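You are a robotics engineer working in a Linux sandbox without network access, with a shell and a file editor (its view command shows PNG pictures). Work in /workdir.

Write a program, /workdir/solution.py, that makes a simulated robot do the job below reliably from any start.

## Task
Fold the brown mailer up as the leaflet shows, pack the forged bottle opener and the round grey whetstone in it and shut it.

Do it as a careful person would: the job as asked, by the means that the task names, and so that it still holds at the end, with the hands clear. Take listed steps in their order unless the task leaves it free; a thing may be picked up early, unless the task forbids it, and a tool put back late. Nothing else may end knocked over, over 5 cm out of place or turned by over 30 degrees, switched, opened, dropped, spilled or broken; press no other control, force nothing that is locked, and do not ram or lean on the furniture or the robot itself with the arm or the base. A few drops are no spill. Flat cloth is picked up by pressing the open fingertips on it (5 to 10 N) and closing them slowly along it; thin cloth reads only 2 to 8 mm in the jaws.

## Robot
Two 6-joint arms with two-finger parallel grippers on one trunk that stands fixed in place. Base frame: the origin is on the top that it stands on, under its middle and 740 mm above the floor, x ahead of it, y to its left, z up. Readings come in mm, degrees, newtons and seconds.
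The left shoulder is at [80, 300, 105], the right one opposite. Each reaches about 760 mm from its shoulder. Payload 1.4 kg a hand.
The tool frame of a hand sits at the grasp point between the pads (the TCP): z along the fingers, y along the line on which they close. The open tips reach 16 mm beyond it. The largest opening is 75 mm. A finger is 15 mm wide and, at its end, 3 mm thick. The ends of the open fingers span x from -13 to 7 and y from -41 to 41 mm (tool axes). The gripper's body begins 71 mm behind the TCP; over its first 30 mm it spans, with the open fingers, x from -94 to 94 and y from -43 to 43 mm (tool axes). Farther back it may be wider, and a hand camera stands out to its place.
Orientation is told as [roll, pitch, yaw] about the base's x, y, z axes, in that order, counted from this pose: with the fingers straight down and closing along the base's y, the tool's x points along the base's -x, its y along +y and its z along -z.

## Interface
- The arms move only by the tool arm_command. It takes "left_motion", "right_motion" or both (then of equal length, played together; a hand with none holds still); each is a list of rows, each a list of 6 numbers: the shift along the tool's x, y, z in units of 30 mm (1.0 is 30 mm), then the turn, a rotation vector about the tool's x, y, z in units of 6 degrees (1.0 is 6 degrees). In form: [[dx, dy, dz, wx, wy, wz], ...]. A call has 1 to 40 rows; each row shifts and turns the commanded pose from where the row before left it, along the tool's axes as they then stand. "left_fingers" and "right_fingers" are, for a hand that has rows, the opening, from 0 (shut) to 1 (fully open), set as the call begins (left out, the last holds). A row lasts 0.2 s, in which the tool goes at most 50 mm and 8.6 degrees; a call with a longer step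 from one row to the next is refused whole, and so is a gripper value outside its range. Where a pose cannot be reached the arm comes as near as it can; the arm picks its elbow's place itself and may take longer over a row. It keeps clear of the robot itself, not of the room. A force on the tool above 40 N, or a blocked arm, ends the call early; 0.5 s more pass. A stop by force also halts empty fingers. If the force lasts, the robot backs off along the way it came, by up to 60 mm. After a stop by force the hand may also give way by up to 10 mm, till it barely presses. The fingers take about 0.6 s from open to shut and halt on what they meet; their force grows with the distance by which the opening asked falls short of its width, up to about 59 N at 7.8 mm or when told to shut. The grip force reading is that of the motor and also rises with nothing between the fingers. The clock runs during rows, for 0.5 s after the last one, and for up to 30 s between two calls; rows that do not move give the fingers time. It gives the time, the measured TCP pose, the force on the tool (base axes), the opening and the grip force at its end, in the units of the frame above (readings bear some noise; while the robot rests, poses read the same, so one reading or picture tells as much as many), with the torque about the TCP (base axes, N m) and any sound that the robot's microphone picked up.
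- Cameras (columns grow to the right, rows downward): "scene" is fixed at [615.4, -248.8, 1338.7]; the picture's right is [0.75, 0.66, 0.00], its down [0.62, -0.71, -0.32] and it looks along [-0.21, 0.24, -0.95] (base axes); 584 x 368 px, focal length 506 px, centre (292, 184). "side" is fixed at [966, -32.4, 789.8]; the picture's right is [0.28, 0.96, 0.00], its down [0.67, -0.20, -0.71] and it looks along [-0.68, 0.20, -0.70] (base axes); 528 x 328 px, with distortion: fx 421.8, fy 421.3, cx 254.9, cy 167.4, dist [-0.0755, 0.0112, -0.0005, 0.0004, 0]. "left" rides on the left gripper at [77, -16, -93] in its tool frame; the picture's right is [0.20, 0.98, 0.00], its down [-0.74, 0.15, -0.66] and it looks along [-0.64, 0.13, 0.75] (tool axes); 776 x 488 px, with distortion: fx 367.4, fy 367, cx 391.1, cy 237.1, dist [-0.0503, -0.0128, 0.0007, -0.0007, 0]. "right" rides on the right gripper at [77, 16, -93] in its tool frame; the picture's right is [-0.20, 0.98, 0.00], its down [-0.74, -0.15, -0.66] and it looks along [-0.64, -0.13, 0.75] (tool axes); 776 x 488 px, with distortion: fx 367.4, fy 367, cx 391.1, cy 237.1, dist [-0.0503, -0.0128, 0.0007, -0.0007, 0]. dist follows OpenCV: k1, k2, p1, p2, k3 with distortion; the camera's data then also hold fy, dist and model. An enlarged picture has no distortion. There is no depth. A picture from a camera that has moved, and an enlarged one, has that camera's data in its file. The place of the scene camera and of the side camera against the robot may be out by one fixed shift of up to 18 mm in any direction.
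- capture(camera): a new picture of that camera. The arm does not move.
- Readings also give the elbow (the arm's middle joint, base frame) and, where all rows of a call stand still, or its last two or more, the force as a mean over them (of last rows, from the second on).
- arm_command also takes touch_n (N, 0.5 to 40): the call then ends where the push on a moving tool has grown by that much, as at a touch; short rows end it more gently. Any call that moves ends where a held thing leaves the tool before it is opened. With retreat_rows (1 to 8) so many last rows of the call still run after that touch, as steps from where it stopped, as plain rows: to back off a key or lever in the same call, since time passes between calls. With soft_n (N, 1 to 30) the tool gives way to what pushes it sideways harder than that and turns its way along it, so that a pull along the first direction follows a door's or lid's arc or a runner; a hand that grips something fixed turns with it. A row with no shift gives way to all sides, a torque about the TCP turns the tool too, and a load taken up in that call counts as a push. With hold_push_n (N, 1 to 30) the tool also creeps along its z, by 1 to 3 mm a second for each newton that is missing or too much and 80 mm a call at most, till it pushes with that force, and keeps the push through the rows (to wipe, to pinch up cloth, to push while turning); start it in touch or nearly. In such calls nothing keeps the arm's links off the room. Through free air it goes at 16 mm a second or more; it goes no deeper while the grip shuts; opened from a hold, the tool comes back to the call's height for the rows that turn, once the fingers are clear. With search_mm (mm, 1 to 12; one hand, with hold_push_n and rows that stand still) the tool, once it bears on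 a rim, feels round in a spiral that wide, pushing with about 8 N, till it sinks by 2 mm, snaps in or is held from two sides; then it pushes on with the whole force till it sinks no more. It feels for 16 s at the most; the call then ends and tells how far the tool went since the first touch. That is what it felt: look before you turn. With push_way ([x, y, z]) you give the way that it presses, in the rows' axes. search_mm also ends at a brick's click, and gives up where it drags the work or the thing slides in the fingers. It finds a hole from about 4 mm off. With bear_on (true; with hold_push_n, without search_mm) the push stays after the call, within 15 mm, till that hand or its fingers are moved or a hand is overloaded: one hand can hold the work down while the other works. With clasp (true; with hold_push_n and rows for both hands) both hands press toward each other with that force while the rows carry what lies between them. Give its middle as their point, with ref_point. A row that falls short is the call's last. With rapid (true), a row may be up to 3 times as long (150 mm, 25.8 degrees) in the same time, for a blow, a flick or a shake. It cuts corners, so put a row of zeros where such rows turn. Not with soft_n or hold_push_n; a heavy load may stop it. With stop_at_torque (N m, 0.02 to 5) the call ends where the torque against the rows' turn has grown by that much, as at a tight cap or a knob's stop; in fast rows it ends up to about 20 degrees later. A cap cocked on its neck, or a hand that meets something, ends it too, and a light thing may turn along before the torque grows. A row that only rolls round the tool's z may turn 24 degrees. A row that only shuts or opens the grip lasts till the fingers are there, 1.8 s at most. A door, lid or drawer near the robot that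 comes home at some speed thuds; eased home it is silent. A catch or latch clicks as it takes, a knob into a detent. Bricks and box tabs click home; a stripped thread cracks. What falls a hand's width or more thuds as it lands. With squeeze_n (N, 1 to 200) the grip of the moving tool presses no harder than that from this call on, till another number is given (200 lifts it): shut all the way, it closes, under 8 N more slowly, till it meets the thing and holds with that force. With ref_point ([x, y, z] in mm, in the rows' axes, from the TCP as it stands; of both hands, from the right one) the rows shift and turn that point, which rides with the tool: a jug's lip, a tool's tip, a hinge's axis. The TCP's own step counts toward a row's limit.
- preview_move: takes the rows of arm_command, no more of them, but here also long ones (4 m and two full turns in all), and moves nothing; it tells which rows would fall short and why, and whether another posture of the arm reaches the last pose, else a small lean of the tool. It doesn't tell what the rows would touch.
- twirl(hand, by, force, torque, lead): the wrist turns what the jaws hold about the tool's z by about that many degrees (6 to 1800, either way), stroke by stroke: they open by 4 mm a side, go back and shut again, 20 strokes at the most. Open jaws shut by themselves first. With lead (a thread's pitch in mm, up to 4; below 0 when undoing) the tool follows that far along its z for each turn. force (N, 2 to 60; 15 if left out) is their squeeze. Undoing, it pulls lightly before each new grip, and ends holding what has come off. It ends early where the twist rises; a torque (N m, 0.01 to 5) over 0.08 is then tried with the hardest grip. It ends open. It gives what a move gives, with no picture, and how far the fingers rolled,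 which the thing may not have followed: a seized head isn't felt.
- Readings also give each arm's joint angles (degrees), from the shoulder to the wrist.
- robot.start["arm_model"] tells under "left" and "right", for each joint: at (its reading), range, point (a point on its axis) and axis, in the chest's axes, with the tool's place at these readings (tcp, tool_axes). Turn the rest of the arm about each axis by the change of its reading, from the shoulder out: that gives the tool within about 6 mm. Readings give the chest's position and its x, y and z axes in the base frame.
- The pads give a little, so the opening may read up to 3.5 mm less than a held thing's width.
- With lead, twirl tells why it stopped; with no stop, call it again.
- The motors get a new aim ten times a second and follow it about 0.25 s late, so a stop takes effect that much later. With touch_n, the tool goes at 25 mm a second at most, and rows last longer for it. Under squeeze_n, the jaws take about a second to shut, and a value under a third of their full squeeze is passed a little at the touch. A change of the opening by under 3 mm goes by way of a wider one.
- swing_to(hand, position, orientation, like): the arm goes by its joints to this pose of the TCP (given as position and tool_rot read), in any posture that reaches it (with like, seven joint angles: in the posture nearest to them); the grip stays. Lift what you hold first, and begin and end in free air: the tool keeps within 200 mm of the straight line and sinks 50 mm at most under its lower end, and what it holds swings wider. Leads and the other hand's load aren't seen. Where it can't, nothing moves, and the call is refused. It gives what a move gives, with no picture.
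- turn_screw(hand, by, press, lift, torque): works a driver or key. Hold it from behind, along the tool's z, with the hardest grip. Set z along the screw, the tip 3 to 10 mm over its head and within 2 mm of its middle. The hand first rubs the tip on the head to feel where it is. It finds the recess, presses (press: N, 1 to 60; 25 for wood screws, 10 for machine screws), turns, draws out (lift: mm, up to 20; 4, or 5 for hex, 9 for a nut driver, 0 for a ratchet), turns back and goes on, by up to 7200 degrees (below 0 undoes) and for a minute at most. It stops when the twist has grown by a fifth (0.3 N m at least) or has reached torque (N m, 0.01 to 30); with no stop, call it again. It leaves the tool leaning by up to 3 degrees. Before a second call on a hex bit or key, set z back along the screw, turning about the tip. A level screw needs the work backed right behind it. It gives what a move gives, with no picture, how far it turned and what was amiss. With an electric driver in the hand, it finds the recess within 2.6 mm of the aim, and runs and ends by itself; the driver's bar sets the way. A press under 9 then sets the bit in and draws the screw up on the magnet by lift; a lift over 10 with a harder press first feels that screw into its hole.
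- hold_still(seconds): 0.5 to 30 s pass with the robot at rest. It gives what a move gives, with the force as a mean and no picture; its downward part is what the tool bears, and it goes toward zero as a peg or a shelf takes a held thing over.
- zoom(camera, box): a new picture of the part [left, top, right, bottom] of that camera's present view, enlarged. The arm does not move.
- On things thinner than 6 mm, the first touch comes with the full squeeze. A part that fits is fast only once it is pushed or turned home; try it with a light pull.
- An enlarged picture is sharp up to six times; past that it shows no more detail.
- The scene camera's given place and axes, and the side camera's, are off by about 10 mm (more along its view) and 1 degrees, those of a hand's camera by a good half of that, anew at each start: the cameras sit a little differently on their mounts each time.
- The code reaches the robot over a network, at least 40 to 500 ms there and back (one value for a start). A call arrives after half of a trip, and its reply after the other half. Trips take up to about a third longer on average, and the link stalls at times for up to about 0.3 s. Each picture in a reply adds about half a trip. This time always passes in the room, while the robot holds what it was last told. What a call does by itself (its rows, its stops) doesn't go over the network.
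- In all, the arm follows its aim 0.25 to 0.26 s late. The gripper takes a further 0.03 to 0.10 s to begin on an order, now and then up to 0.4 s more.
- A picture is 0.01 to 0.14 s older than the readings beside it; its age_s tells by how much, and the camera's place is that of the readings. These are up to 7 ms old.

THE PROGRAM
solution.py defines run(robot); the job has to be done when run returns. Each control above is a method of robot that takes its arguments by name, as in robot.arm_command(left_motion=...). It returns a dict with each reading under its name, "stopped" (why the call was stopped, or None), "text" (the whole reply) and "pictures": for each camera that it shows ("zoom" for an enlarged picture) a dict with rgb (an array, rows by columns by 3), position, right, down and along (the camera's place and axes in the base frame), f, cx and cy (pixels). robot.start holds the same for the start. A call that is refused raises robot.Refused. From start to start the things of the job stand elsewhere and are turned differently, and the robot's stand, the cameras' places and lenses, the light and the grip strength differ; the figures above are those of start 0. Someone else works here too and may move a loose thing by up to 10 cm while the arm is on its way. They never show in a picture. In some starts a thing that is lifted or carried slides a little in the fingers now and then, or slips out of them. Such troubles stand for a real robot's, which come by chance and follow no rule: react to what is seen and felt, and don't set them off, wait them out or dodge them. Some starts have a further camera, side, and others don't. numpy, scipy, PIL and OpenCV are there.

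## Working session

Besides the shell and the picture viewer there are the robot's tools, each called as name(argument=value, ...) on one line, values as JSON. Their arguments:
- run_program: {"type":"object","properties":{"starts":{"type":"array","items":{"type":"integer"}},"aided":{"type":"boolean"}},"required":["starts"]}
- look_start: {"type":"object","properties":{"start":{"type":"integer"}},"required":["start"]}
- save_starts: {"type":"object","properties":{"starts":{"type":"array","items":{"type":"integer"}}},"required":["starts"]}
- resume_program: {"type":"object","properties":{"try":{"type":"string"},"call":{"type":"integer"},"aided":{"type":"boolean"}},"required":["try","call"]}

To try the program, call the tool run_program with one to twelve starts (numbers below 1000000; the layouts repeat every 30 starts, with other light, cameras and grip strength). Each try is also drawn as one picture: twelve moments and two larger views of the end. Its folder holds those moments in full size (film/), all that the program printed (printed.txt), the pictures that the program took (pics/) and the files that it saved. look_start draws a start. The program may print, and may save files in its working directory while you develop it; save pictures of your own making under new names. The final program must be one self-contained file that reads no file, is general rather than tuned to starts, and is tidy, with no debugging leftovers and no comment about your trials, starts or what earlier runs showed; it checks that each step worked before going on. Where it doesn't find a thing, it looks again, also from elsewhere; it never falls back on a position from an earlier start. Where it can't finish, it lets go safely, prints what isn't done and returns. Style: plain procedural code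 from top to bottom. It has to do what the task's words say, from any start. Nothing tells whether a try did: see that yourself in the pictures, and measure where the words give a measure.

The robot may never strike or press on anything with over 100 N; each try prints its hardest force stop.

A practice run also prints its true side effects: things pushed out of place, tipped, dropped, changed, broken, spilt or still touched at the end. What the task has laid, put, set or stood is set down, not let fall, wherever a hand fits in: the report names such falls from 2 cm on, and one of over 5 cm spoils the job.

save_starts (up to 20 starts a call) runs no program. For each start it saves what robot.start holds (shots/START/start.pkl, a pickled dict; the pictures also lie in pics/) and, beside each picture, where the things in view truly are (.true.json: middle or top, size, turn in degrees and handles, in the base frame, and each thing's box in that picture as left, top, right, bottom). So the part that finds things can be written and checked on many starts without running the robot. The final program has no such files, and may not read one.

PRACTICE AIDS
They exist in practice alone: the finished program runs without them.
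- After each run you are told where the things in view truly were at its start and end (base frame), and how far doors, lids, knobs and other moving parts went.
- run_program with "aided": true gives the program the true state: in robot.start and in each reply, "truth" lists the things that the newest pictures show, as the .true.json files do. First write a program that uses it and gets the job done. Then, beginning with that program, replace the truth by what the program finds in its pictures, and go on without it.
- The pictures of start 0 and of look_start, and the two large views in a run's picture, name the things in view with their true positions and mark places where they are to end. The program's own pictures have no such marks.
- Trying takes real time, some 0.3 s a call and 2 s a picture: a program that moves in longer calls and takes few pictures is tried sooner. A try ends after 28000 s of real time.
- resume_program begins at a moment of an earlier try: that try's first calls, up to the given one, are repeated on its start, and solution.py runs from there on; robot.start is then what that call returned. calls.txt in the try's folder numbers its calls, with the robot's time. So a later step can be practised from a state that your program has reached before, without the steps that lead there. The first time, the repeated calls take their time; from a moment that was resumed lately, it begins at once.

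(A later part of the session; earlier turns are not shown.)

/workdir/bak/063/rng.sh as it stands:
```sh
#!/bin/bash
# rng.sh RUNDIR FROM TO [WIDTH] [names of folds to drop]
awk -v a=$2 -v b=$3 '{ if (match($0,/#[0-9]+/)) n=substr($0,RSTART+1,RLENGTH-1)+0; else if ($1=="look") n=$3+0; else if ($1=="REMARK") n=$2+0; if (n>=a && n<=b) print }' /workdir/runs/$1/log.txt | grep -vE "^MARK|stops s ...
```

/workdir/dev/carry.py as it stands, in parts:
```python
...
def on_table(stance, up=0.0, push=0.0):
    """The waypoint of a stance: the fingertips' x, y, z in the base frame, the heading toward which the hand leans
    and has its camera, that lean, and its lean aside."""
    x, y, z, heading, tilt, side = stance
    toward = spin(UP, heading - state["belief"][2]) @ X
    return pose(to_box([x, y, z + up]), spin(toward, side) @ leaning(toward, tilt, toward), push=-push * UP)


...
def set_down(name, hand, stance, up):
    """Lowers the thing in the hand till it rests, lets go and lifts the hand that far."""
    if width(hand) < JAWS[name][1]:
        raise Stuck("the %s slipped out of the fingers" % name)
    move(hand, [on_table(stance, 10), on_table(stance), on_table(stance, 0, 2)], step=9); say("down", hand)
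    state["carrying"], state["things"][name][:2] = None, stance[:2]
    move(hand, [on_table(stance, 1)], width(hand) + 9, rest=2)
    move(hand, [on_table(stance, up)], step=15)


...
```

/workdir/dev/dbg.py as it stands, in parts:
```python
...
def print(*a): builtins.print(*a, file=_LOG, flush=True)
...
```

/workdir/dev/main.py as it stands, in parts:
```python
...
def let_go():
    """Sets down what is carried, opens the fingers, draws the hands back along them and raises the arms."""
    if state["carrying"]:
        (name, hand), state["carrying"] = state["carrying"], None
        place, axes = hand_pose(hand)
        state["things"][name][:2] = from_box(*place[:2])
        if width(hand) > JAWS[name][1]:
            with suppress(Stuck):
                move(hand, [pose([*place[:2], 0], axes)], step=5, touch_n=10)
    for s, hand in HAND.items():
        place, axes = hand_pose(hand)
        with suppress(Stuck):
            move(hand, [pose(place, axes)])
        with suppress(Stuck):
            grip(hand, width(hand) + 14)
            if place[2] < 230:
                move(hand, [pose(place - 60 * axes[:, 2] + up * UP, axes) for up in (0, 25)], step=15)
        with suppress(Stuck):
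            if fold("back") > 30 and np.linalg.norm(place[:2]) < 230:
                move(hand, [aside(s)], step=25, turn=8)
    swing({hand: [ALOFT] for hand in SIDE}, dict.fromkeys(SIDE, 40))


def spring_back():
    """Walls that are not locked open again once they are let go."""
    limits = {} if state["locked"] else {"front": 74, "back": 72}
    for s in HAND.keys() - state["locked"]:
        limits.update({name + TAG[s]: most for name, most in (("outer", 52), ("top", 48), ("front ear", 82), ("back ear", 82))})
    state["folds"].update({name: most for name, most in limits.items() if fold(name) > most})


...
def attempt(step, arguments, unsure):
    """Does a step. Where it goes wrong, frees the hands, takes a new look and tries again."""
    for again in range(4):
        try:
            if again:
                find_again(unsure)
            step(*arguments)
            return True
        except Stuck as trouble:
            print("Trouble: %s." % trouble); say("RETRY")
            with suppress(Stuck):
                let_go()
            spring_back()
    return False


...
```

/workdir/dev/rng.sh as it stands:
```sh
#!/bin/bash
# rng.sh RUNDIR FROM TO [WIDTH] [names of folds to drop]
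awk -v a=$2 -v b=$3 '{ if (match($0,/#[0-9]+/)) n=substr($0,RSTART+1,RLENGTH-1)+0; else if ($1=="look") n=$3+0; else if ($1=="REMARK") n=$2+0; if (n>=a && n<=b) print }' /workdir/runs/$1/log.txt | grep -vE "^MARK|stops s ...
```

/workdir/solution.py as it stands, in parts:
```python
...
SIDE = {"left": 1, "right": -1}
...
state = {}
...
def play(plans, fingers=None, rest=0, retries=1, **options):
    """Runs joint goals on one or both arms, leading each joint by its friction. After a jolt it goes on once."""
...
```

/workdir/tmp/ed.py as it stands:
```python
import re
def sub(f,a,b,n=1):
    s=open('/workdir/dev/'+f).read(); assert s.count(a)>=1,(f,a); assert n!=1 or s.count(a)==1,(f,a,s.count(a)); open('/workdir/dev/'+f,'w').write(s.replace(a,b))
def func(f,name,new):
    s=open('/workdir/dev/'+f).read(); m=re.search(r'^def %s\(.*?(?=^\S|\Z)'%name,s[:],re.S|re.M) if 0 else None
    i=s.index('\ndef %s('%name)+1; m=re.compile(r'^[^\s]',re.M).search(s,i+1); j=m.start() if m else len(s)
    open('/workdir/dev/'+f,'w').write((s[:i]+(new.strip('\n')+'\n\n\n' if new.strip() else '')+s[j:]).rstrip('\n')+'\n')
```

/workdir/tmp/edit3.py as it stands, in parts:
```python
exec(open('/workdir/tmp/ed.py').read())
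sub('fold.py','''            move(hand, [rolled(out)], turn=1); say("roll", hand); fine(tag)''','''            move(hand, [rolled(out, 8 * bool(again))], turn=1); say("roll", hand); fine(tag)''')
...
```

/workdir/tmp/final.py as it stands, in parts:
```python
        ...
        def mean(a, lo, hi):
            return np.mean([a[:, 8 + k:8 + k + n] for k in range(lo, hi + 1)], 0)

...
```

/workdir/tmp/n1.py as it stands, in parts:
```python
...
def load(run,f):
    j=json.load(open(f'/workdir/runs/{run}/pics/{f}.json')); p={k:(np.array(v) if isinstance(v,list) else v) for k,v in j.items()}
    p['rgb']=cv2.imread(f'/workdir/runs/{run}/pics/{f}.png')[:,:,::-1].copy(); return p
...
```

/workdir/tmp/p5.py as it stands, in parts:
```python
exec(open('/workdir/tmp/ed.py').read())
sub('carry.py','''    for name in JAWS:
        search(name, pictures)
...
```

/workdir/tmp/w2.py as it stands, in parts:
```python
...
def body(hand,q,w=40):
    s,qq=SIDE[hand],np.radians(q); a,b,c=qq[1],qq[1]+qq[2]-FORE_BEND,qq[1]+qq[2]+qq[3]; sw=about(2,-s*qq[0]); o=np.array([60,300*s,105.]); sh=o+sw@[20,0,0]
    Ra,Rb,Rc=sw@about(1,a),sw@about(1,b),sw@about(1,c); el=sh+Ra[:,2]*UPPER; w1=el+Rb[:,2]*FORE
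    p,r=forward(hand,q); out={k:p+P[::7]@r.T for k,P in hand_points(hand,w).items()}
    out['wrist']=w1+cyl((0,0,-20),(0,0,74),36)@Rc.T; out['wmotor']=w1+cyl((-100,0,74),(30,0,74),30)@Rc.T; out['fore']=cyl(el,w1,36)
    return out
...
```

```bash
cd /workdir; cat dev/pack.py; dev/rng.sh 070_start121 322 331 170; dev/rng.sh 070_start97 434 441 170; dev/rng.sh 070_start128 79 85 170
```

```text
def beside(s):
    """Where the hand on side s sees the whole open mailer."""
    return pose([185 * s, -15, 150], posed(s, 38, -8, 55))


def steady(s):
    """The hand on side s presses two fingertips on its side wall."""
    hold(s, [94 * s, -24, 65], posed(s, 54, 0, 0), 14, up=45, opening=32)


def crease_tuck(s):
    """Pinches the tuck and bends it forward, then sweeps it on toward the lid with a fingertip."""
    hand = HAND[s]

    def held(folds, away=0.0):
        place, panel = on_panel("tuck", folds, 45 * s, 233, -CARD / 2)
        axes = pointing(panel @ [-s, -1, 0], panel @ [s, -1, 0])
        return pose(place - away * axes[:, 2], axes)

    def behind(angle, off, back, lid, push):
        place, panel = on_panel("tuck", {"lid": lid, "tuck": angle}, 35 * s, 255, off)
        return pose(place, posed(s, 37, back, 17), push=push * panel[:, 2])

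    steady(-s)
    move(hand, [pose([170 * s, -10, 170], posed(s, 45, -15, 20)), pose([125 * s, 5, 215], posed(s, 48, -15, 10))], 34, step=25, turn=8)
    doubt(2, 1)
    see(hand, {"back": 3, "lid": 3, "tuck": 3}); say("over", hand)
    move(hand, [held({}, 62), held({})], step=12); say("astride", hand); shot("astride", (500, -200, 300), (0, 0, 120))
    grip(hand, 0, 25)
    state["folds"]["back"] = 91
    move(hand, [held({"lid": 6, "tuck": a}) for a in np.linspace(fold("tuck"), 80, 6)], turn=5, rest=12); say("bent", hand); shot("bent", (500, -200, 300), (0, 0, 120))
    move(hand, [held({"lid": 3, "tuck": a}) for a in (60, 42)])
    grip(hand, 24)
    move(hand, [held({"lid": 3, "tuck": 42}, 65)], step=15)
    state["folds"].update(tuck=42, lid=0, back=88)
    move(hand, [behind(40, 45, 0, 3, 0)], 0)
    look(hand, {"back": 3, "lid": 4, "tuck": 8}); say("above", hand); shot("above", (500, -200, 300), (0, 0, 120))
    state["folds"]["back"] = 91
    for row in ((40, 14, 0, 3, 0), (40, 3, 0, 3, 0.5), (55, 3, -2, 12, 1.5), (70, 3, -5, 17, 2.5), (85, 3, -11, 16, 3), (100, 3, -18, 12, 3.5), (115, 3, -22, 6, 3.5), (128, 3, -25, 0, 3.5)):
        move(hand, [behind(*row)], step=8); say("swept %d" % row[0], hand)
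    call("hold_still", seconds=5); say("dwelt", hand); shot("dwelt", (500, -200, 300), (0, 0, 120))
    place, axes = hand_pose(hand)
    move(hand, [pose(place - 60 * axes[:, 2], axes), pose([125 * s, -10, 205], posed(s, 45, -10, 20))], step=12)
    state["folds"].update(tuck=68, back=90); say("off", hand)
    withdraw(-s, [-20 * s, 0, 25], beside(-s), end=False)
    doubt(3, 1.5)
    confirm(HAND[-s], "tuck", 58, {"back": 3, "lid": 4}); say("tuck", hand)


def crease_wings():
    """Each hand pinches a wing of the lid. In turn, one holds the lid while the other bends its wing past square."""
    def held(s, angle, away=0.0, up=3.0):
        name = "wing" + TAG[s]
        place, panel = on_panel(name, {name: angle}, 120 * s, 173, -CARD / 2)
        axes = pointing(panel @ [-0.65 * s, -1, 0], panel @ X * s)
        return pose(place - away * axes[:, 2] + up * UP, axes)

    both({HAND[s]: [pose([190 * s, -5, 150], posed(s, 32, -8, 50))] for s in HAND}, step=25, turn=8, fingers=dict.fromkeys(SIDE, 40))
    doubt(3, 1.5)
    for s in HAND:
        see(HAND[s], {"back": 3, "lid": 4, "wing" + TAG[s]: 4})
    rest = {s: fold("wing" + TAG[s]) for s in HAND}
    both({HAND[s]: [held(s, rest[s], 55), held(s, rest[s], up=0)] for s in HAND}, step=14); say("astride", *SIDE); shot("astride", (500, -200, 300), (0, 0, 120))
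    both(dict.fromkeys(SIDE, []), fingers=dict.fromkeys(SIDE, 0), rest=2, squeeze_n=30); say("gripped", *SIDE)
    both({HAND[s]: [held(s, rest[s])] for s in HAND})
    for s in HAND:
        move(HAND[s], [held(s, a) for a in np.linspace(rest[s], 104, 8)], turn=6, rest=15); say("bent", *SIDE); shot("bent", (500, -200, 300), (0, 0, 120))
        move(HAND[s], [held(s, a) for a in (90, 70, 50, 40)])
    both({HAND[s]: [held(s, 50)] for s in HAND}, fingers=dict.fromkeys(SIDE, 26), rest=2, squeeze_n=200)
    both({HAND[s]: [held(s, 50, 50), pose([180 * s, -15, 150], posed(s, 38, -8, 55))] for s in HAND}, step=18)
    state["folds"].update({"wing+": 46, "wing-": 46})
    doubt(3, 1.5)
    for s in HAND:
        confirm(HAND[s], "wing" + TAG[s], 28, {"back": 3, "lid": 4})
    say("wings")


def fold_wing(s):
    """Sweeps a creased wing nearly flat onto the lid, so that it stays square to it."""
    hand, name = HAND[s], "wing" + TAG[s]
    stance = [(55, 2, 48, 125, 6), (52, -16, 38, 125, 5), (45, -38, 18, 125, -1), (42, -48, 10, 125, -4), (42, -55, 5, 125, -6)]

    def behind(angle, off=3.0, push=0.0, shift=(0, 0, 0)):
        *lean, at, lid = [np.interp(angle, (40, 80, 120, 145, 165), values) for values in zip(*stance)]
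        place, panel = on_panel(name, {name: angle, "lid": lid}, s * at, 170, off)
        return pose(place + np.array(shift) * [s, 1, 1], posed(s, *lean), push=push * panel[:, 2])

    grasp_wall(-s, 88)
    move(HAND[-s], [on_wall(-s, press=12)])
    move(hand, [beside(s)], 0, step=25, turn=8)
    see(hand, {"back": 2, "lid": 4, name: 4}); say("beside", hand)
    first = min(fold(name) - 10, 55)
    move(hand, [behind(first, 12, 0, (30, 0, 8)), behind(first, 12)], step=15); say("behind", hand)
    for a in (first, 65, 80, 100, 120, 135, 150, 162):
        move(hand, [behind(a, 3, 1 + a / 160)], step=10)
    call("hold_still", seconds=8); say("dwelt", hand)
    move(hand, [behind(a, 4) for a in (150, 125, 100)] + [behind(80, 10), behind(75, 14, 0, (30, -5, 0))], step=14)
    move(hand, [beside(s)], step=25, turn=8)
    state["folds"][name] = 90
    confirm(hand, name, 75, {"lid": 6}); say("wing", hand)
    let_go_wall(-s)
    move(HAND[-s], [beside(-s)], step=25, turn=8)


def astride(s, lid, tuck, force=0.0, up=0.0):
    """The hand on side s with one fingertip on the lid and one on the tuck, close to their crease."""
    folds = {"lid": lid, "tuck": tuck}
    rear, front = on_panel("lid", folds, 0, 201.3)[0], on_panel("tuck", folds, 0, 227.3)[0]
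    lean = np.clip(np.degrees(np.arctan2(*(rear - front)[:0:-1])), -8, 20)
    axes, opening = spin(X, lean) @ posed(s, 28, 0, 0), np.linalg.norm(rear - front)
    return pose(front + up * UP, axes, TIP - Y * np.sign(axes[1, 1]) * opening / 2, -force * UP)


def on_lid(s, angle, lean, opening, force=2.2, up=0.0, pinch=0.0):
    """The hand on side s with its rear fingertip on the lid."""
    axes, place = spin(X, lean) @ posed(s, 30, 0, 0), on_panel("lid", {"lid": angle}, 0, 181.3)[0]
    return pose(place + up * UP, axes, TIP + Y * np.sign(axes[1, 1]) * opening / 2, pinch * Y - force * UP)


def tuck_in(s):
    """Presses the lid down by its crease and pinches the tuck in behind the front wall, while the other hand backs the tray."""
    hand, helper = HAND[s], HAND[-s]

    def backing(force=0.0, off=0.0):
        return pose([5 * s, 59 + off, 42], posed(-s, 50, 8, 12), push=-force * Y)

    lid, tuck = fold("lid"), fold("tuck"); say("over", hand)
    move(hand, [astride(s, lid, tuck, 0, up) for up in (25, 6)], step=12); shot("astride", (500, -200, 300), (0, 0, 100))
    state["folds"]["back"] = 90
    for angle in np.linspace(lid, 50, 6):
        move(hand, [astride(s, angle, tuck + 8, 2.5)], step=6)
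    way = [pose([-190 * s, 70, 110], posed(-s, 45, 0, 25)), pose([-90 * s, 85, 60], backing()[1]), backing(0, 14)]; say("half", hand)
    move(helper, way, 0, step=25, turn=8)
    move(helper, [backing()], step=5); say("backed", helper)
    move(hand, [on_lid(s, 50, -6, 72, up=8)], 72, rest=1)
    move(hand, [on_lid(s, 50, -6, 72)], step=5); say("wide", hand); shot("wide", (500, -200, 300), (0, 0, 100))
    for t in (0.3, 0.5, 0.7, 0.85, 1):
        ways = {hand: [on_lid(s, 50, 26 * t - 6, 72 - 42 * t, pinch=1.5 * t)], helper: [backing(1.5 * t)]}
        both(ways, fingers={hand: 72 - 42 * t}, rest=1, squeeze_n=15); say("pinch", hand)
    for angle, lean, force in ((58, 20, 2.8), (65, 20, 3.4), (71, 18, 4), (76, 13, 4)):
        move(hand, [on_lid(s, angle, lean, 30, force, pinch=1.5)], step=5); say("lid %d" % angle, hand)
    for angle, lean, opening, pinch in ((77, 10, 37, 1), (78, 7, 44, 0.5), (79, 6, 52, 0), (80, 6, 61, 0), (80, 8, 70, 0)):
        ways = {hand: [on_lid(s, angle, lean, opening, 4, pinch=pinch)], helper: [backing(pinch)]}
        both(ways, fingers={hand: opening}, rest=1); say("opened", hand)
    move(helper, way[::-1] + [beside(-s)], step=25, turn=8)


def shut_lid(s):
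    """Brings the tuck in behind the front wall, pushes the lid home and sees from both sides that it stays shut."""
    hand = HAND[s]
    both({hand: [pose([90 * s, 10, 205], posed(s, 36, -5, 0))], HAND[-s]: [beside(-s)]}, step=25, turn=8, fingers={hand: 22})
    doubt(3, 1.5)
    see(HAND[-s], {"back": 3, "lid": 4, "tuck": 6})
    if fold("lid") < 68:
        see(hand, {"back": 3, "lid": 4, "tuck": 6})
        tuck_in(s)
    else:
        move(hand, [on_lid(s, fold("lid"), 12, 70, 0, up) for up in (40, 6)], 70, step=12)
    for angle, force in ((85, 4), (90, 4), (90, 8)):
        move(hand, [on_lid(s, angle, 12, 70, force)], step=5); say("lid %d %d" % (angle, force), hand)
    state["folds"].update(lid=90, tuck=90)
    call("hold_still", seconds=10); shot("shut", (500, -200, 300), (0, 0, 100))
    withdraw(s, [10 * s, 0, 60], beside(s))
    both({HAND[-s]: [porch(-s)], hand: []}, step=25, turn=8, fingers=dict.fromkeys(SIDE, 0))
    call("hold_still", seconds=10)
    doubt(4, 2)
    angles = [fold("lid") for watcher in SIDE if look(watcher, {"lid": UNSURE}, share=0.55)]; say("free", hand)
    if not angles or np.mean(angles) < 85:
        raise Stuck("the lid does not look shut")
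lifted -0 #322 L [-333 348 22] w54 off [-2 -3 -5] | [262 1 -90] inner+=86 top+=93 top-=86 be+=89 outer+=90 fe+=89 front=90 back=88
gate #323 L [-231 46 93] w54 off [-1 -2 -3] | [262 1 -90] inner+=86 inner-=94 top+=93 top-=86 be+=89 outer+=90 outer-=90 fe-=90 be-=89 fe+=89
 look left 324 196 0.54 [254.3 -4.3 -89.6] back=86(1) front=90(1)
 tray [[-3. 5.6 270. 33.8 6.1 -179.6 30. -8. ]
 [1. 9.8 266.1 26.8 6.1 -179.6 30. -8. ]]
over #326 L [-40 0 95] w54 off [-2 -2 -4] | [262 1 -90] inner+=86 inner-=94 top+=93 top-=86 outer-=90 fe-=90 be-=89 front=90 back=88
in #327 L [-37 15 48] w54 off [-1 -2 -3] | [262 1 -90] inner+=86 inner-=94 top+=93 top-=86 be+=89 outer-=90 fe-=90 be-=89 front=90 back=88 
 REMARK 328 ['stopped in row 7 (left hand): the force on the tool passed its limit at 40 N (the readings are from after the stop); the commanded pose is now the measured 
down #329 L [-38 18 13] w54 off [-1 0 7] | [262 1 -90] inner+=86 inner-=94 top-=86 be+=89 outer+=90 outer-=90 fe-=90 be-=89 front=90 back=87 lid=-4
gate #434 L [-229 47 96] w54 off [1 -1 0] | [254 -3 -89] fe-=90 outer-=90 top-=93 inner-=86 fe+=90 be-=89 outer+=90 top+=94 inner+=85 be+=89
 look left 435 248 0.65 [251.4 -7.2 -88.8] back=83(1) front=91(1)
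 tray [[-3. 5.5 266.6 31.1 6.1 -178.8 30. -8. ]
 [1. 9.8 262.7 24. 6.1 -178.8 30. -8. ]]
over #437 L [-38 3 96] w54 off [0 1 -3] | [254 -3 -89] fe-=90 front=90 outer-=90 top-=93 inner-=86 be-=89 back=86 top+=94 inner+=85
in #438 L [-40 15 48] w54 off [-2 0 -3] | [254 -3 -89] fe-=90 front=90 outer-=90 top-=93 inner-=86 be-=89 outer+=90 back=86 top+=94 inner+=85
 REMARK 439 ['stopped in row 7 (left hand): the force on the tool passed its limit at 40 N (the readings are from after the stop); the commanded pose is now the measured 
down #440 L [-36 23 18] w54 off [2 7 12] | [254 -3 -89] fe-=90 front=90 outer-=90 top-=93 inner-=86 be-=89 outer+=90 back=86 top+=94 inner+=85 be+=89
 landed -2.5 #82 R [46 -81 1] w75 off [1 -2 1] | [233 6 -92] 
 REMARK 83 ['stopped in row 3 (right hand): the force on the tool passed its limit at 40 N (the readings are from after the stop); the commanded pose is now the measured 
 pinched 70.4 #84 R [47 -78 1] w67 off [2 -2 1] | [233 6 -92] 
 pinched 70.4 #85 R [50 -80 -3] w67 off [5 -4 -3] | [233 6 -92] 
```

```bash
cd /workdir; grep -l -E "blocked|leant" runs/0[4-7]*/log.txt; grep -h -E "leant|blocked" runs/0[4-7]*/log.txt | grep REMARK | cut -c1-150 | head -20; sed -n 1,143p dev/see.py
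```

```text
runs/057_start14/log.txt
runs/061_start24/log.txt
runs/063_start84/log.txt
runs/068_start115/log.txt
   REMARK 15 ['stops so far: 1', "stopped in row 20 (right hand): the arm was blocked (arm near the robot's body); the commanded pose is now the measu
   REMARK 217 ['the left forearm leant on something, up to 4 N', 'stops so far: 1, the hardest at 40 N']
   REMARK 263 ['the left forearm leant on something, up to 6 N']
   REMARK 133 ['the left forearm leant on something, up to 22 N', 'stopped in row 13 (left hand): the arm was blocked; the commanded pose is now the m
   REMARK 139 ['the left forearm leant on something, up to 33 N', 'stopped in row 5 (left hand): the arm was blocked; the commanded pose is now the me
   REMARK 140 ['the left forearm leant on something, up to 15 N', 'stopped in row 4 (left hand): the arm was blocked; the commanded pose is now the me
   REMARK 143 ['the left forearm leant on something, up to 14 N', 'stopped in row 4 (left hand): the arm was blocked; the commanded pose is now the me
   REMARK 149 ['the left forearm leant on something, up to 16 N', 'stopped in row 5 (left hand): the arm was blocked; the commanded pose is now the me
   REMARK 150 ['the left forearm leant on something, up to 11 N', 'stopped in row 5 (left hand): the arm was blocked; the commanded pose is now the me


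def finger_points(opening, side):
    """Corners of one finger in the tool's frame, section by section."""
    return np.array([[(x, side * (opening / 2 + y), z) for x in (x0, x1) for y in (y0, y1)] for z, x0, x1, y0, y1 in FINGER], float)


def tool_view(hand):
    """A new picture of a hand's camera, with the camera's place in the tool's frame."""
    pic = dict(call("capture", camera=hand)["pictures"][hand])
    s = SIDE[hand]
    u, _, v = np.linalg.svd([[0.2028 * s, 0.9792, 0], [-0.7390, 0.1531 * s, -0.6561], [-0.6425, 0.1331 * s, 0.7547]])
    pic["right"], pic["down"], pic["along"] = u @ v
    pic["position"] = np.array([77.3, -15.7 * s, -93.2])
    return moved(pic, *state["mount"][hand], np.zeros(3))


def find_tip(pic, opening, side):
    """The middle of the last few pixels of a fingertip that is seen against the card."""
    tip, root = project(pic, [[3, side * (opening / 2 + 1.5), 16], [3, side * (opening / 2 + 4.5), -10]])[0]
    corner, ahead = tip.astype(int) - [60, 40], unit(tip - root)
    part = tint(cv2.GaussianBlur(pic["rgb"], (0, 0), 0.7))[corner[1]:corner[1] + 115, corner[0]:corner[0] + 120]
    warmth = cv2.GaussianBlur(part[..., 0] + part[..., 1] + part[..., 2], (0, 0), 1.0)
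    level = (np.percentile(warmth, 3) + np.percentile(warmth, 60)) / 2
    blob = cv2.morphologyEx((warmth < level).astype(np.uint8), cv2.MORPH_OPEN, np.ones((5, 5), np.uint8))
    count, labels, stats, _ = cv2.connectedComponentsWithStats(blob)
    if count < 2:
        return None
    points = np.argwhere(labels == 1 + np.argmax(stats[1:, 4]))[:, ::-1]
    end = points[np.argsort(points @ ahead)[-30:]].mean(0) + corner
    size = 4
    grid = (np.stack(np.meshgrid(*[np.arange(-16 * size, 16 * size + 1) / size] * 2), -1) + end)
    bright = sample(pic["rgb"].astype(np.float32), grid) @ np.array([0.6, 0.4, 0], np.float32)
    bright = cv2.GaussianBlur(bright, (0, 0), 2.0)
    near = np.linalg.norm(grid - end + 7 * ahead, axis=-1) < 3
    dark, light = np.median(bright[near]), np.median(bright[(grid - end) @ ahead > 7])
    if light < 1.25 * dark:
        return None
    blob = cv2.morphologyEx((bright < (dark + light) / 2).astype(np.uint8), cv2.MORPH_OPEN, np.ones((13, 13), np.uint8))
    labels = cv2.connectedComponents(blob)[1]
    points = grid[labels == np.median(labels[near])]
    return points[np.argsort(points @ ahead)[-70 * size * size:]].mean(0)


def find_mount(hand):
    """Finds how a hand's camera sits, from its open fingertips over the card."""
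    state["mount"][hand] = np.eye(3), np.zeros(3)
    pic, opening = tool_view(hand), 75.0
    tips = [find_tip(pic, opening, side) for side in (-1, 1)]
    if tips[0] is None or tips[1] is None:
        return False
    marks = np.array([[TIP_MARK[0], side * (opening / 2 + TIP_MARK[1]), TIP_MARK[2]] for side in (-1, 1)])
    spread, x = np.array([0.4, 0.4, 0.4, 6, 6, 6]), np.zeros(6)

    def mount(x):
        turn = Rotation.from_rotvec(np.radians(x[:3])).as_matrix()
        return turn, x[3:] + pic["position"] - turn @ pic["position"]

    def miss(x):
        return np.r_[(project(moved(pic, *mount(x), np.zeros(3)), marks)[0] - tips).ravel() / 0.5, x / spread]

    fit = least_squares(miss, x)
    state["mount"][hand] = mount(fit.x)
    return np.sum(fit.fun ** 2) < 60


TIP_MARK = (3.3, 1.8, 15.8)


def finger_mask(pic, opening):
    """Where the hand's own fingers are in its picture."""
    mask = np.zeros(pic["rgb"].shape[:2], np.uint8)
    for side in (-1, 1):
        sections = project(pic, finger_points(opening, side))[0]
        for a, b in zip(sections[:-1], sections[1:]):
            cv2.fillConvexPoly(mask, cv2.convexHull(np.clip(np.r_[a, b], -3000, 3000).astype(np.int32)), 1)
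    mask[int(0.8 * len(mask)):] = 1
    return cv2.dilate(mask, np.ones((17, 17), np.uint8))


def doubt(place=0.0, yaw=0.0):
    """Allows that the box has moved by about that much."""
    state["spread"][:3, :3] += np.diag([place, place, yaw]) ** 2


def look(hand, loose=None, reaches=(24, 12, 6, 4, 3), share=0.35):
    """Fits the mailer in a hand's picture; corrects the box's place, the arm's offsets and the loose folds."""
    pic = tool_view(hand)
    block, q = finger_mask(pic, width(hand)), joints_now(hand)
    own = slice(3, 9) if hand == "left" else slice(9, 15)
    change = np.abs(q - state["looked"][hand]).max()
    state["spread"][own, own] += np.eye(6) * (0.1 + 0.01 * min(change, 60)) ** 2
    state["looked"][hand] = q
    tip, axes = hand_pose(hand)
    slope, frame = np.zeros((6, 15)), box_frame()[1]
    arm = jacobian(hand, q + offsets(hand), TIP)
    slope[:3, own], slope[3:, own] = frame.T @ arm[3:], frame.T @ arm[:3]
    slope[3:, :2], slope[2, 2], slope[3:, 2] = -frame.T[:, :2], -1, -np.radians(np.cross(UP, tip))
    expected = slope @ state["spread"] @ slope.T
    sd = np.sqrt(np.diag(expected))
    fit = fit_view(moved(pic, axes, tip - axes @ TIP, np.zeros(3)), state["folds"], loose or {},
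                   2 * sd[:3] + 0.5, 2 * sd[3:] + 1.5, tip, reaches, block)
    if fit is None or fit["good"] < 40 or fit["share"] < share:
        return None
    noise = np.repeat((0.1, 0.2) if hand in state["calibrated"] else (1.5, 12), 3)
    gain = state["spread"] @ slope.T @ np.linalg.inv(expected + fit["cover"][:6, :6] + np.diag(noise ** 2))
    state["belief"] += gain @ fit["change"][:6]
    state["spread"] = (np.eye(15) - gain @ slope) @ state["spread"]
    state["folds"] = fit["folds"]
    return fit


def see(hand, loose=None):
    """Looks; where the mailer isn't as expected, looks again with more doubt."""
    fit = look(hand, loose)
    if fit is None:
        doubt(15, 5)
        fit = look(hand, {name: 2 * spread for name, spread in (loose or {}).items()}, WIDE)
    if fit is None:
        raise Stuck("the mailer does not look as it should")


def confirm(hand, name, least, loose):
    """Checks that a panel stays folded at least that far."""
    see(hand, {**loose, name: UNSURE})
    if fold(name) < least:
        raise Stuck("the %s panel stands at only %.0f degrees" % (name.rstrip("+-"), fold(name)))


def begin(robot):
    state.update(robot=robot, reply=robot.start, belief=np.zeros(15), folds={}, calibrated=set(), locked=set(), things={}, carrying=None, clicks=0,
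                 spread=np.diag([15.0, 15, 2] + [0.7, 1, 1, 2.5, 2.5, 2.5] * 2) ** 2)
    state["shift"] = {camera: np.zeros(3) for camera in ("scene", "side") if camera in robot.start["pictures"]}
    state["not at"], state["ring side"], state["misses"] = {OPENER: [], STONE: []}, 1, dict.fromkeys(SIDE, 0)
    for key in ("goal", "aim", "extra", "lead", "slack", "bias", "mount", "looked"):
        state[key] = {}
    for hand in SIDE:
        q = joints_now(hand)
        state["goal"][hand], state["looked"][hand], state["aim"][hand] = q, q, forward(hand, q)
        for key in ("extra", "lead", "bias"):
            state[key][hand] = np.zeros(6)
        state["slack"][hand] = np.array([0.33, 0.75, 0.5, 0.33, 0.5, 0.5])
        state["mount"][hand] = np.eye(3), np.zeros(3)
```

```bash
cd /workdir; dev/rng.sh 063_start84 257 266 150 "outer|inner|top|fe|be"; dev/rng.sh 061_start24 212 219 150 "outer|inner|top|fe|be"; cat > tmp/w3.py <<'E'
import sys; sys.argv=['',''];__name__='x'
exec(open('/workdir/tmp/w2.py').read())
for run,c in (('063_start84',263),('061_start24',217)):
    L=pickle.load(open(f'/workdir/runs/{run}/log.pkl','rb'))
    for k in (c-1,c):
      R=[l for l in L if l[0]==k][0][3]['reply']; B=body('left',np.delete(np.array(R['left_joint angles']),2)); print(run,k,R['left_position'],B['wmotor'][:12].mean(0),B['wrist'][:12].mean(0))
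E
python3 tmp/w3.py; grep leaflet runs/063_start84/log.txt | head -1; ls shots/24/pics
```

```text
pressed #257 L [-103 -9 51] w34 off [-4 -9 1] | [253 34 -93]
pressed #258 L [-98 -6 48] w24 off [-2 -6 1] | [253 34 -93]
pinch #259 R [85 -2 51] w43 off [-1 2 4] | [253 35 -93]
pinch #260 R [83 -1 54] w37 off [-5 4 10] | [253 38 -92]
pinch #261 R [78 0 58] w33 off [-12 6 15] | [255 48 -92] front=92 wing+=4
pinch #262 R [69 0 61] w34 off [-23 6 18] | [260 70 -94] 3.0 1 front=82 back=92 wing+=4
 REMARK 263 ['the left forearm leant on something, up to 6 N']
shut #263 R [95 -1 67] w8 off [1 -1 3] | [261 80 -96] front=79 back=81 
roll #264 R [100 -1 66] w0 off [5 -1 3] | [261 80 -96] front=79 back=81 
back #265 R [101 -4 63] w0 off [2 -3 -3] | [261 80 -96] front=79 back=81 
back #266 R [108 -5 61] w0 off [8 -4 -5] | [261 80 -96] 14.0 7 front=79 back=81 
opened #212 R [96 0 56] w26 off [1 0 1] | [244 43 -93]
home #215 R [95 -7 63] w0 off [2 -2 1] | [244 43 -93]
 look right 218 579 0.70 [243.2 55.8 -90.6] front=84(0) back=83(0)
side #218 | [244 43 -93]
063_start84 262 [253.9, 125.0, 66.6] [326.9 103.9 263.6] [228.  176.6 324.9]
063_start84 263 [252.8, 125.6, 65.2] [326.9 104.  261.8] [228.2 176.5 323.8]
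061_start24 216 [235.9, 145.7, 55.6] [322.2 115.7 245.9] [226.4 183.1 317.5]
061_start24 217 [237.4, 245.0, 116.4] [335.3 246.5 309. ] [219.3 269.  378.8]
   leaflet [370. 580.  44.] 0.9121365100996832 {'scene': array([-15., -15.,   0.]), 'side': array([0., 0., 0.])}
000_left.json
000_left.png
000_left.true.json
000_right.json
000_right.png
000_right.true.json
000_scene.json
000_scene.png
000_scene.true.json
000_side.json
000_side.png
000_side.true.json
```

View /workdir/shots/24/pics/000_scene.png

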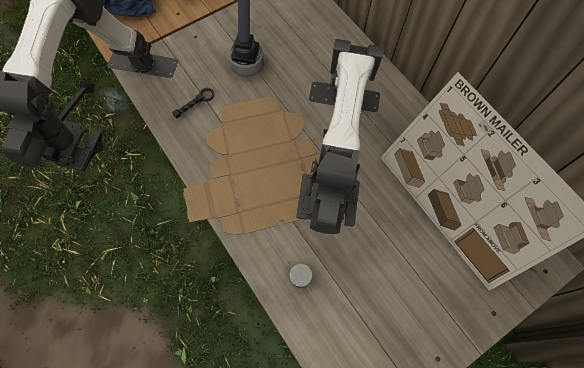

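```bash
cd /workdir; cat > tmp/edit4.py <<'E'
exec(open('/workdir/tmp/ed.py').read())
sub('carry.py','''on_table(stance), on_table(stance, 0, 2)], step=9)''','''on_table(stance), on_table(stance, 0, 2)], step=5)''')
sub('main.py','''    """Does a step. Where it goes wrong, frees the hands, takes a new look and tries again."""''','''    """Does a step. Where it goes wrong, frees the hands, takes a new look and tries again;
    but where the room blocks an arm, it only lets go."""''')
sub('main.py','''            with suppress(Stuck):
                let_go()
            spring_back()
''','''            if "blocked" in str(trouble) and not state["carrying"]:
                with suppress(Stuck):
                    play(dict.fromkeys(SIDE, []), dict.fromkeys(SIDE, 40), 2)
                break
            with suppress(Stuck):
                let_go()
            spring_back()
''')
E
python3 tmp/edit4.py; python3 dev/build.py e30; python3 -m py_compile solution.py; mkdir -p bak/074; cp dev/*.py bak/074/
```

```text
(no output)
```

run_program(starts=[140,141,143,144,146,147,148,152,165,169,162,166], aided=true)

```text
start 140: the program ran to its end; ended at 612 s after 421 calls; force stops 3, the hardest at 46 N; side effects: none; picture: runs/074_start140/film.png
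truly, at the start (base frame, mm): brown mailer middle [213.0, 68.0, 2.0], turned 165.0 degrees; forged bottle opener middle [20.0, -147.0, 9.0], turned 89.0 degrees; brown mailer inside top [212.0, 64.0, 3.0], turned 165.0 degrees; round grey whetstone middle [482.0, 346.0, 9.0], turned -72.0 degrees; brown mailer left front ear middle [347.0, 116.0, 2.0], turned to -0.0 degrees (shut 90.0, open 0.0); brown mailer left lid wing middle [276.0, -117.0, 2.0], turned to 0.0 degrees (shut 90.0, open 0.0); brown mailer front wall middle [233.0, 147.0, 2.0], turned to -0.0 degrees (shut 90.0, open 0.0); brown mailer left outer wall middle [336.0, 35.0, 2.0], turned to -0.0 degrees (shut 90.0, open 0.0); brown mailer left wall top middle [368.0, 27.0, 2.0], turned to 0.0 degrees (shut 90.0, open 0.0); brown mailer left back ear middle [306.0, -40.0, 2.0], turned to 0.0 degrees (shut 90.0, open 0.0); leaflet middle [238.0, 552.0, 133.0], turned 47.0 degrees; brown mailer left inner wall middle [399.0, 19.0, 2.0], turned to 0.0 degrees (shut 90.0, open 0.0); brown mailer tuck flap middle [152.0, -164.0, 2.0], turned to -0.0 degrees (shut 90.0, open 0.0); brown mailer right front ear middle [119.0, 175.0, 2.0], turned to -0.0 degrees (shut 90.0, open 0.0); brown mailer lid middle [172.0, -90.0, 2.0], turned to -0.0 degrees (shut 90.0, open 0.0); brown mailer back wall middle [192.0, -12.0, 2.0], turned to -0.0 degrees (shut 90.0, open 0.0)
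truly, at the end (base frame, mm): brown mailer middle [134.0, -72.0, 54.0], turned -87.0 degrees; forged bottle opener middle [-51.0, -108.0, 9.0], turned 64.0 degrees; brown mailer inside top [135.0, -72.0, 50.0], turned -87.0 degrees; round grey whetstone middle [482.0, 346.0, 9.0], turned -72.0 degrees; leaflet middle [238.0, 552.0, 133.0], turned 47.0 degrees; brown mailer right front ear middle [168.0, -166.0, 85.0], turned to 89.4 degrees (shut 90.0, open 0.0); brown mailer right wall top middle [197.0, -164.0, 54.0], turned to 92.1 degrees (shut 90.0, open 0.0); brown mailer right outer wall middle [168.0, -169.0, 54.0], turned to 89.5 degrees (shut 90.0, open 0.0); brown mailer right inner wall middle [168.0, -162.0, 54.0], turned to 87.2 degrees (shut 90.0, open 0.0); brown mailer right lid wing middle [249.0, -175.0, 4.0], turned to -1.1 degrees (shut 90.0, open 0.0); brown mailer front wall middle [163.0, -71.0, 108.0], turned to 86.3 degrees (shut 90.0, open 0.0); brown mailer left front ear middle [158.0, 24.0, 85.0], turned to 89.4 degrees (shut 90.0, open 0.0); brown mailer left wall top middle [187.0, 26.0, 54.0], turned to 92.5 degrees (shut 90.0, open 0.0); brown mailer left lid wing middle [238.0, 42.0, 4.0], turned to 0.8 degrees (shut 90.0, open 0.0); brown mailer right back ear middle [166.0, -166.0, 25.0], turned to 89.5 degrees (shut 90.0, open 0.0); brown mailer tuck flap middle [320.0, -63.0, 6.0], turned to -0.1 degrees (shut 90.0, open 0.0)
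truly, parts that move: brown mailer left front ear turns from 90 (shut) to 0 (open) degrees: -0 at the start, -1.3 to 147.6 on the way, 89.4 at the end; brown mailer left lid wing turns from 90 (shut) to 0 (open) degrees: 0 at the start, 0 to 1.4 on the way, 0.8 at the end; brown mailer front wall turns from 90 (shut) to 0 (open) degrees: -0 at the start, -7.6 to 134.9 on the way, 86.3 at the end; brown mailer left outer wall turns from 90 (shut) to 0 (open) degrees: -0 at the start, -0.1 to 90.4 on the way, 89.5 at the end; brown mailer left wall top turns from 90 (shut) to 0 (open) degrees: 0 at the start, 0 to 98.9 on the way, 92.5 at the end; brown mailer left back ear turns from 90 (shut) to 0 (open) degrees: 0 at the start, 0 to 145.6 on the way, 89.5 at the end; brown mailer left inner wall turns from 90 (shut) to 0 (open) degrees: 0 at the start, 0 to 119.1 on the way, 86.8 at the end; brown mailer tuck flap turns from 90 (shut) to 0 (open) degrees: -0 at the start, -0.8 to 0.4 on the way, -0.1 at the end

start 141: the program ran to its end; ended at 871 s after 455 calls; force stops 0; side effects: none; picture: runs/074_start141/film.png
truly, at the start (base frame, mm): brown mailer middle [210.0, -157.0, 2.0], turned 102.0 degrees; forged bottle opener middle [47.0, -572.0, 9.0], turned -84.0 degrees; brown mailer inside top [206.0, -158.0, 3.0], turned 102.0 degrees; round grey whetstone middle [169.0, 132.0, 9.0], turned -23.0 degrees; brown mailer left front ear middle [313.0, -256.0, 2.0], turned to -0.0 degrees (shut 90.0, open 0.0); brown mailer left wall top middle [242.0, -314.0, 2.0], turned to 0.0 degrees (shut 90.0, open 0.0); brown mailer left inner wall middle [249.0, -346.0, 2.0], turned to 0.0 degrees (shut 90.0, open 0.0); brown mailer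 left outer wall middle [236.0, -282.0, 2.0], turned to -0.0 degrees (shut 90.0, open 0.0); brown mailer front wall middle [290.0, -140.0, 2.0], turned to -0.0 degrees (shut 90.0, open 0.0); brown mailer left back ear middle [155.0, -289.0, 2.0], turned to 0.0 degrees (shut 90.0, open 0.0); brown mailer back wall middle [129.0, -174.0, 2.0], turned to -0.0 degrees (shut 90.0, open 0.0); brown mailer right front ear middle [265.0, -25.0, 2.0], turned to -0.0 degrees (shut 90.0, open 0.0); brown mailer left lid wing middle [72.0, -296.0, 2.0], turned to 0.0 degrees (shut 90.0, open 0.0); brown mailer right outer wall middle [184.0, -32.0, 2.0], turned to -0.0 degrees (shut 90.0, open 0.0); brown mailer right inner wall middle [170.0, 32.0, 2.0], turned to 0.0 degrees (shut 90.0, open 0.0); brown mailer lid middle [51.0, -190.0, 2.0], turned to -0.0 degrees (shut 90.0, open 0.0)
truly, at the end (base frame, mm): brown mailer middle [242.0, 1.0, 2.0], turned -92.0 degrees; forged bottle opener middle [224.0, 23.0, 12.0], turned 74.0 degrees; brown mailer inside top [246.0, 1.0, 3.0], turned -92.0 degrees; brown mailer left wall top middle [245.0, 97.0, 61.0], turned to 89.4 degrees (shut 90.0, open 0.0); brown mailer right wall top middle [239.0, -94.0, 61.0], turned to 90.2 degrees (shut 90.0, open 0.0); brown mailer left outer wall middle [245.0, 100.0, 31.0], turned to 89.5 degrees (shut 90.0, open 0.0); brown mailer right outer wall middle [239.0, -97.0, 31.0], turned to 89.5 degrees (shut 90.0, open 0.0); brown mailer left lid wing middle [244.0, 88.0, 39.0], turned to 91.5 degrees (shut 90.0, open 0.0); brown mailer left inner wall middle [245.0, 93.0, 32.0], turned to 89.9 degrees (shut 90.0, open 0.0); brown mailer left front ear middle [215.0, 97.0, 30.0], turned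 to 89.4 degrees (shut 90.0, open 0.0); brown mailer right lid wing middle [239.0, -85.0, 39.0], turned to 90.5 degrees (shut 90.0, open 0.0); brown mailer right inner wall middle [239.0, -90.0, 32.0], turned to 89.1 degrees (shut 90.0, open 0.0); brown mailer left back ear middle [274.0, 96.0, 29.0], turned to 89.5 degrees (shut 90.0, open 0.0); brown mailer right front ear middle [209.0, -93.0, 30.0], turned to 89.4 degrees (shut 90.0, open 0.0); brown mailer right back ear middle [268.0, -95.0, 29.0], turned to 89.5 degrees (shut 90.0, open 0.0); brown mailer lid middle [242.0, 1.0, 61.0], turned to 88.3 degrees (shut 90.0, open 0.0)
truly, parts that move: brown mailer left front ear turns from 90 (shut) to 0 (open) degrees: -0 at the start, -0.9 to 145.5 on the way, 89.4 at the end; brown mailer left wall top turns from 90 (shut) to 0 (open) degrees: 0 at the start, 0 to 92.2 on the way, 89.4 at the end; brown mailer left inner wall turns from 90 (shut) to 0 (open) degrees: 0 at the start, 0 to 119.5 on the way, 89.9 at the end; brown mailer left outer wall turns from 90 (shut) to 0 (open) degrees: -0 at the start, -0.2 to 90.7 on the way, 89.5 at the end; brown mailer front wall turns from 90 (shut) to 0 (open) degrees: -0 at the start, -2.6 to 134.7 on the way, 89.1 at the end; brown mailer left back ear turns from 90 (shut) to 0 (open) degrees: 0 at the start, 0 to 141.2 on the way, 89.5 at the end; brown mailer back wall turns from 90 (shut) to 0 (open) degrees: -0 at the start, -0.1 to 138.4 on the way, 91.3 at the end; brown mailer right front ear turns from 90 (shut) to 0 (open) degrees: -0 at the start, -0.9 to 143.4 on the way, 89.4 at the end

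start 143: the simulator could not run this start; take another

start 144: the program ran to its end; ended at 809 s after 414 calls; force stops 0; side effects: none; picture: runs/074_start144/film.png
truly, at the start (base frame, mm): brown mailer middle [369.0, 148.0, 2.0], turned 116.0 degrees; forged bottle opener middle [166.0, -114.0, 9.0], turned 142.0 degrees; brown mailer inside top [365.0, 146.0, 3.0], turned 116.0 degrees; round grey whetstone middle [588.0, 267.0, 9.0], turned -44.0 degrees; brown mailer right front ear middle [391.0, 289.0, 2.0], turned to -0.0 degrees (shut 90.0, open 0.0); brown mailer right outer wall middle [314.0, 263.0, 2.0], turned to -0.0 degrees (shut 90.0, open 0.0); brown mailer right wall top middle [299.0, 293.0, 2.0], turned to 0.0 degrees (shut 90.0, open 0.0); brown mailer right inner wall middle [285.0, 322.0, 2.0], turned to 0.0 degrees (shut 90.0, open 0.0); brown mailer front wall middle [443.0, 183.0, 2.0], turned to -0.0 degrees (shut 90.0, open 0.0); brown mailer right back ear middle [245.0, 219.0, 2.0], turned to 0.0 degrees (shut 90.0, open 0.0); brown mailer back wall middle [295.0, 112.0, 2.0], turned to -0.0 degrees (shut 90.0, open 0.0); brown mailer left front ear middle [493.0, 77.0, 2.0], turned to -0.0 degrees (shut 90.0, open 0.0); brown mailer right lid wing middle [175.0, 175.0, 2.0], turned to 0.0 degrees (shut 90.0, open 0.0); brown mailer left outer wall middle [425.0, 33.0, 2.0], turned to -0.0 degrees (shut 90.0, open 0.0); brown mailer lid middle [223.0, 78.0, 2.0], turned to -0.0 degrees (shut 90.0, open 0.0); brown mailer left inner wall middle [453.0, -26.0, 2.0], turned to -0.0 degrees (shut 90.0, open 0.0)
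truly, at the end (base frame, mm): brown mailer middle [260.0, 51.0, 2.0], turned -94.0 degrees; forged bottle opener middle [470.0, 391.0, 9.0], turned -167.0 degrees; brown mailer inside top [264.0, 51.0, 3.0], turned -94.0 degrees; round grey whetstone middle [588.0, 267.0, 9.0], turned -44.0 degrees; brown mailer left lid wing middle [339.0, 154.0, 110.0], turned to -0.2 degrees (shut 90.0, open 0.0); brown mailer tuck flap middle [343.0, 45.0, 186.0], turned to 0.3 degrees (shut 90.0, open 0.0); brown mailer lid middle [331.0, 46.0, 110.0], turned to -0.6 degrees (shut 90.0, open 0.0); brown mailer left back ear middle [304.0, 152.0, 33.0], turned to 68.2 degrees (shut 90.0, open 0.0); brown mailer right lid wing middle [323.0, -62.0, 110.0], turned to 0.2 degrees (shut 90.0, open 0.0); brown mailer left inner wall middle [274.0, 244.0, 8.0], turned to 0.8 degrees (shut 90.0, open 0.0); brown mailer left wall top middle [272.0, 212.0, 5.0], turned to 0.8 degrees (shut 90.0, open 0.0); brown mailer left front ear middle [231.0, 154.0, 33.0], turned to 75.0 degrees (shut 90.0, open 0.0); brown mailer left outer wall middle [270.0, 179.0, 3.0], turned to 3.3 degrees (shut 90.0, open 0.0); brown mailer right wall top middle [250.0, -83.0, 50.0], turned to 58.0 degrees (shut 90.0, open 0.0); brown mailer right inner wall middle [252.0, -59.0, 70.0], turned to 36.0 degrees (shut 90.0, open 0.0); brown mailer back wall middle [317.0, 47.0, 31.0], turned to 80.9 degrees (shut 90.0, open 0.0)
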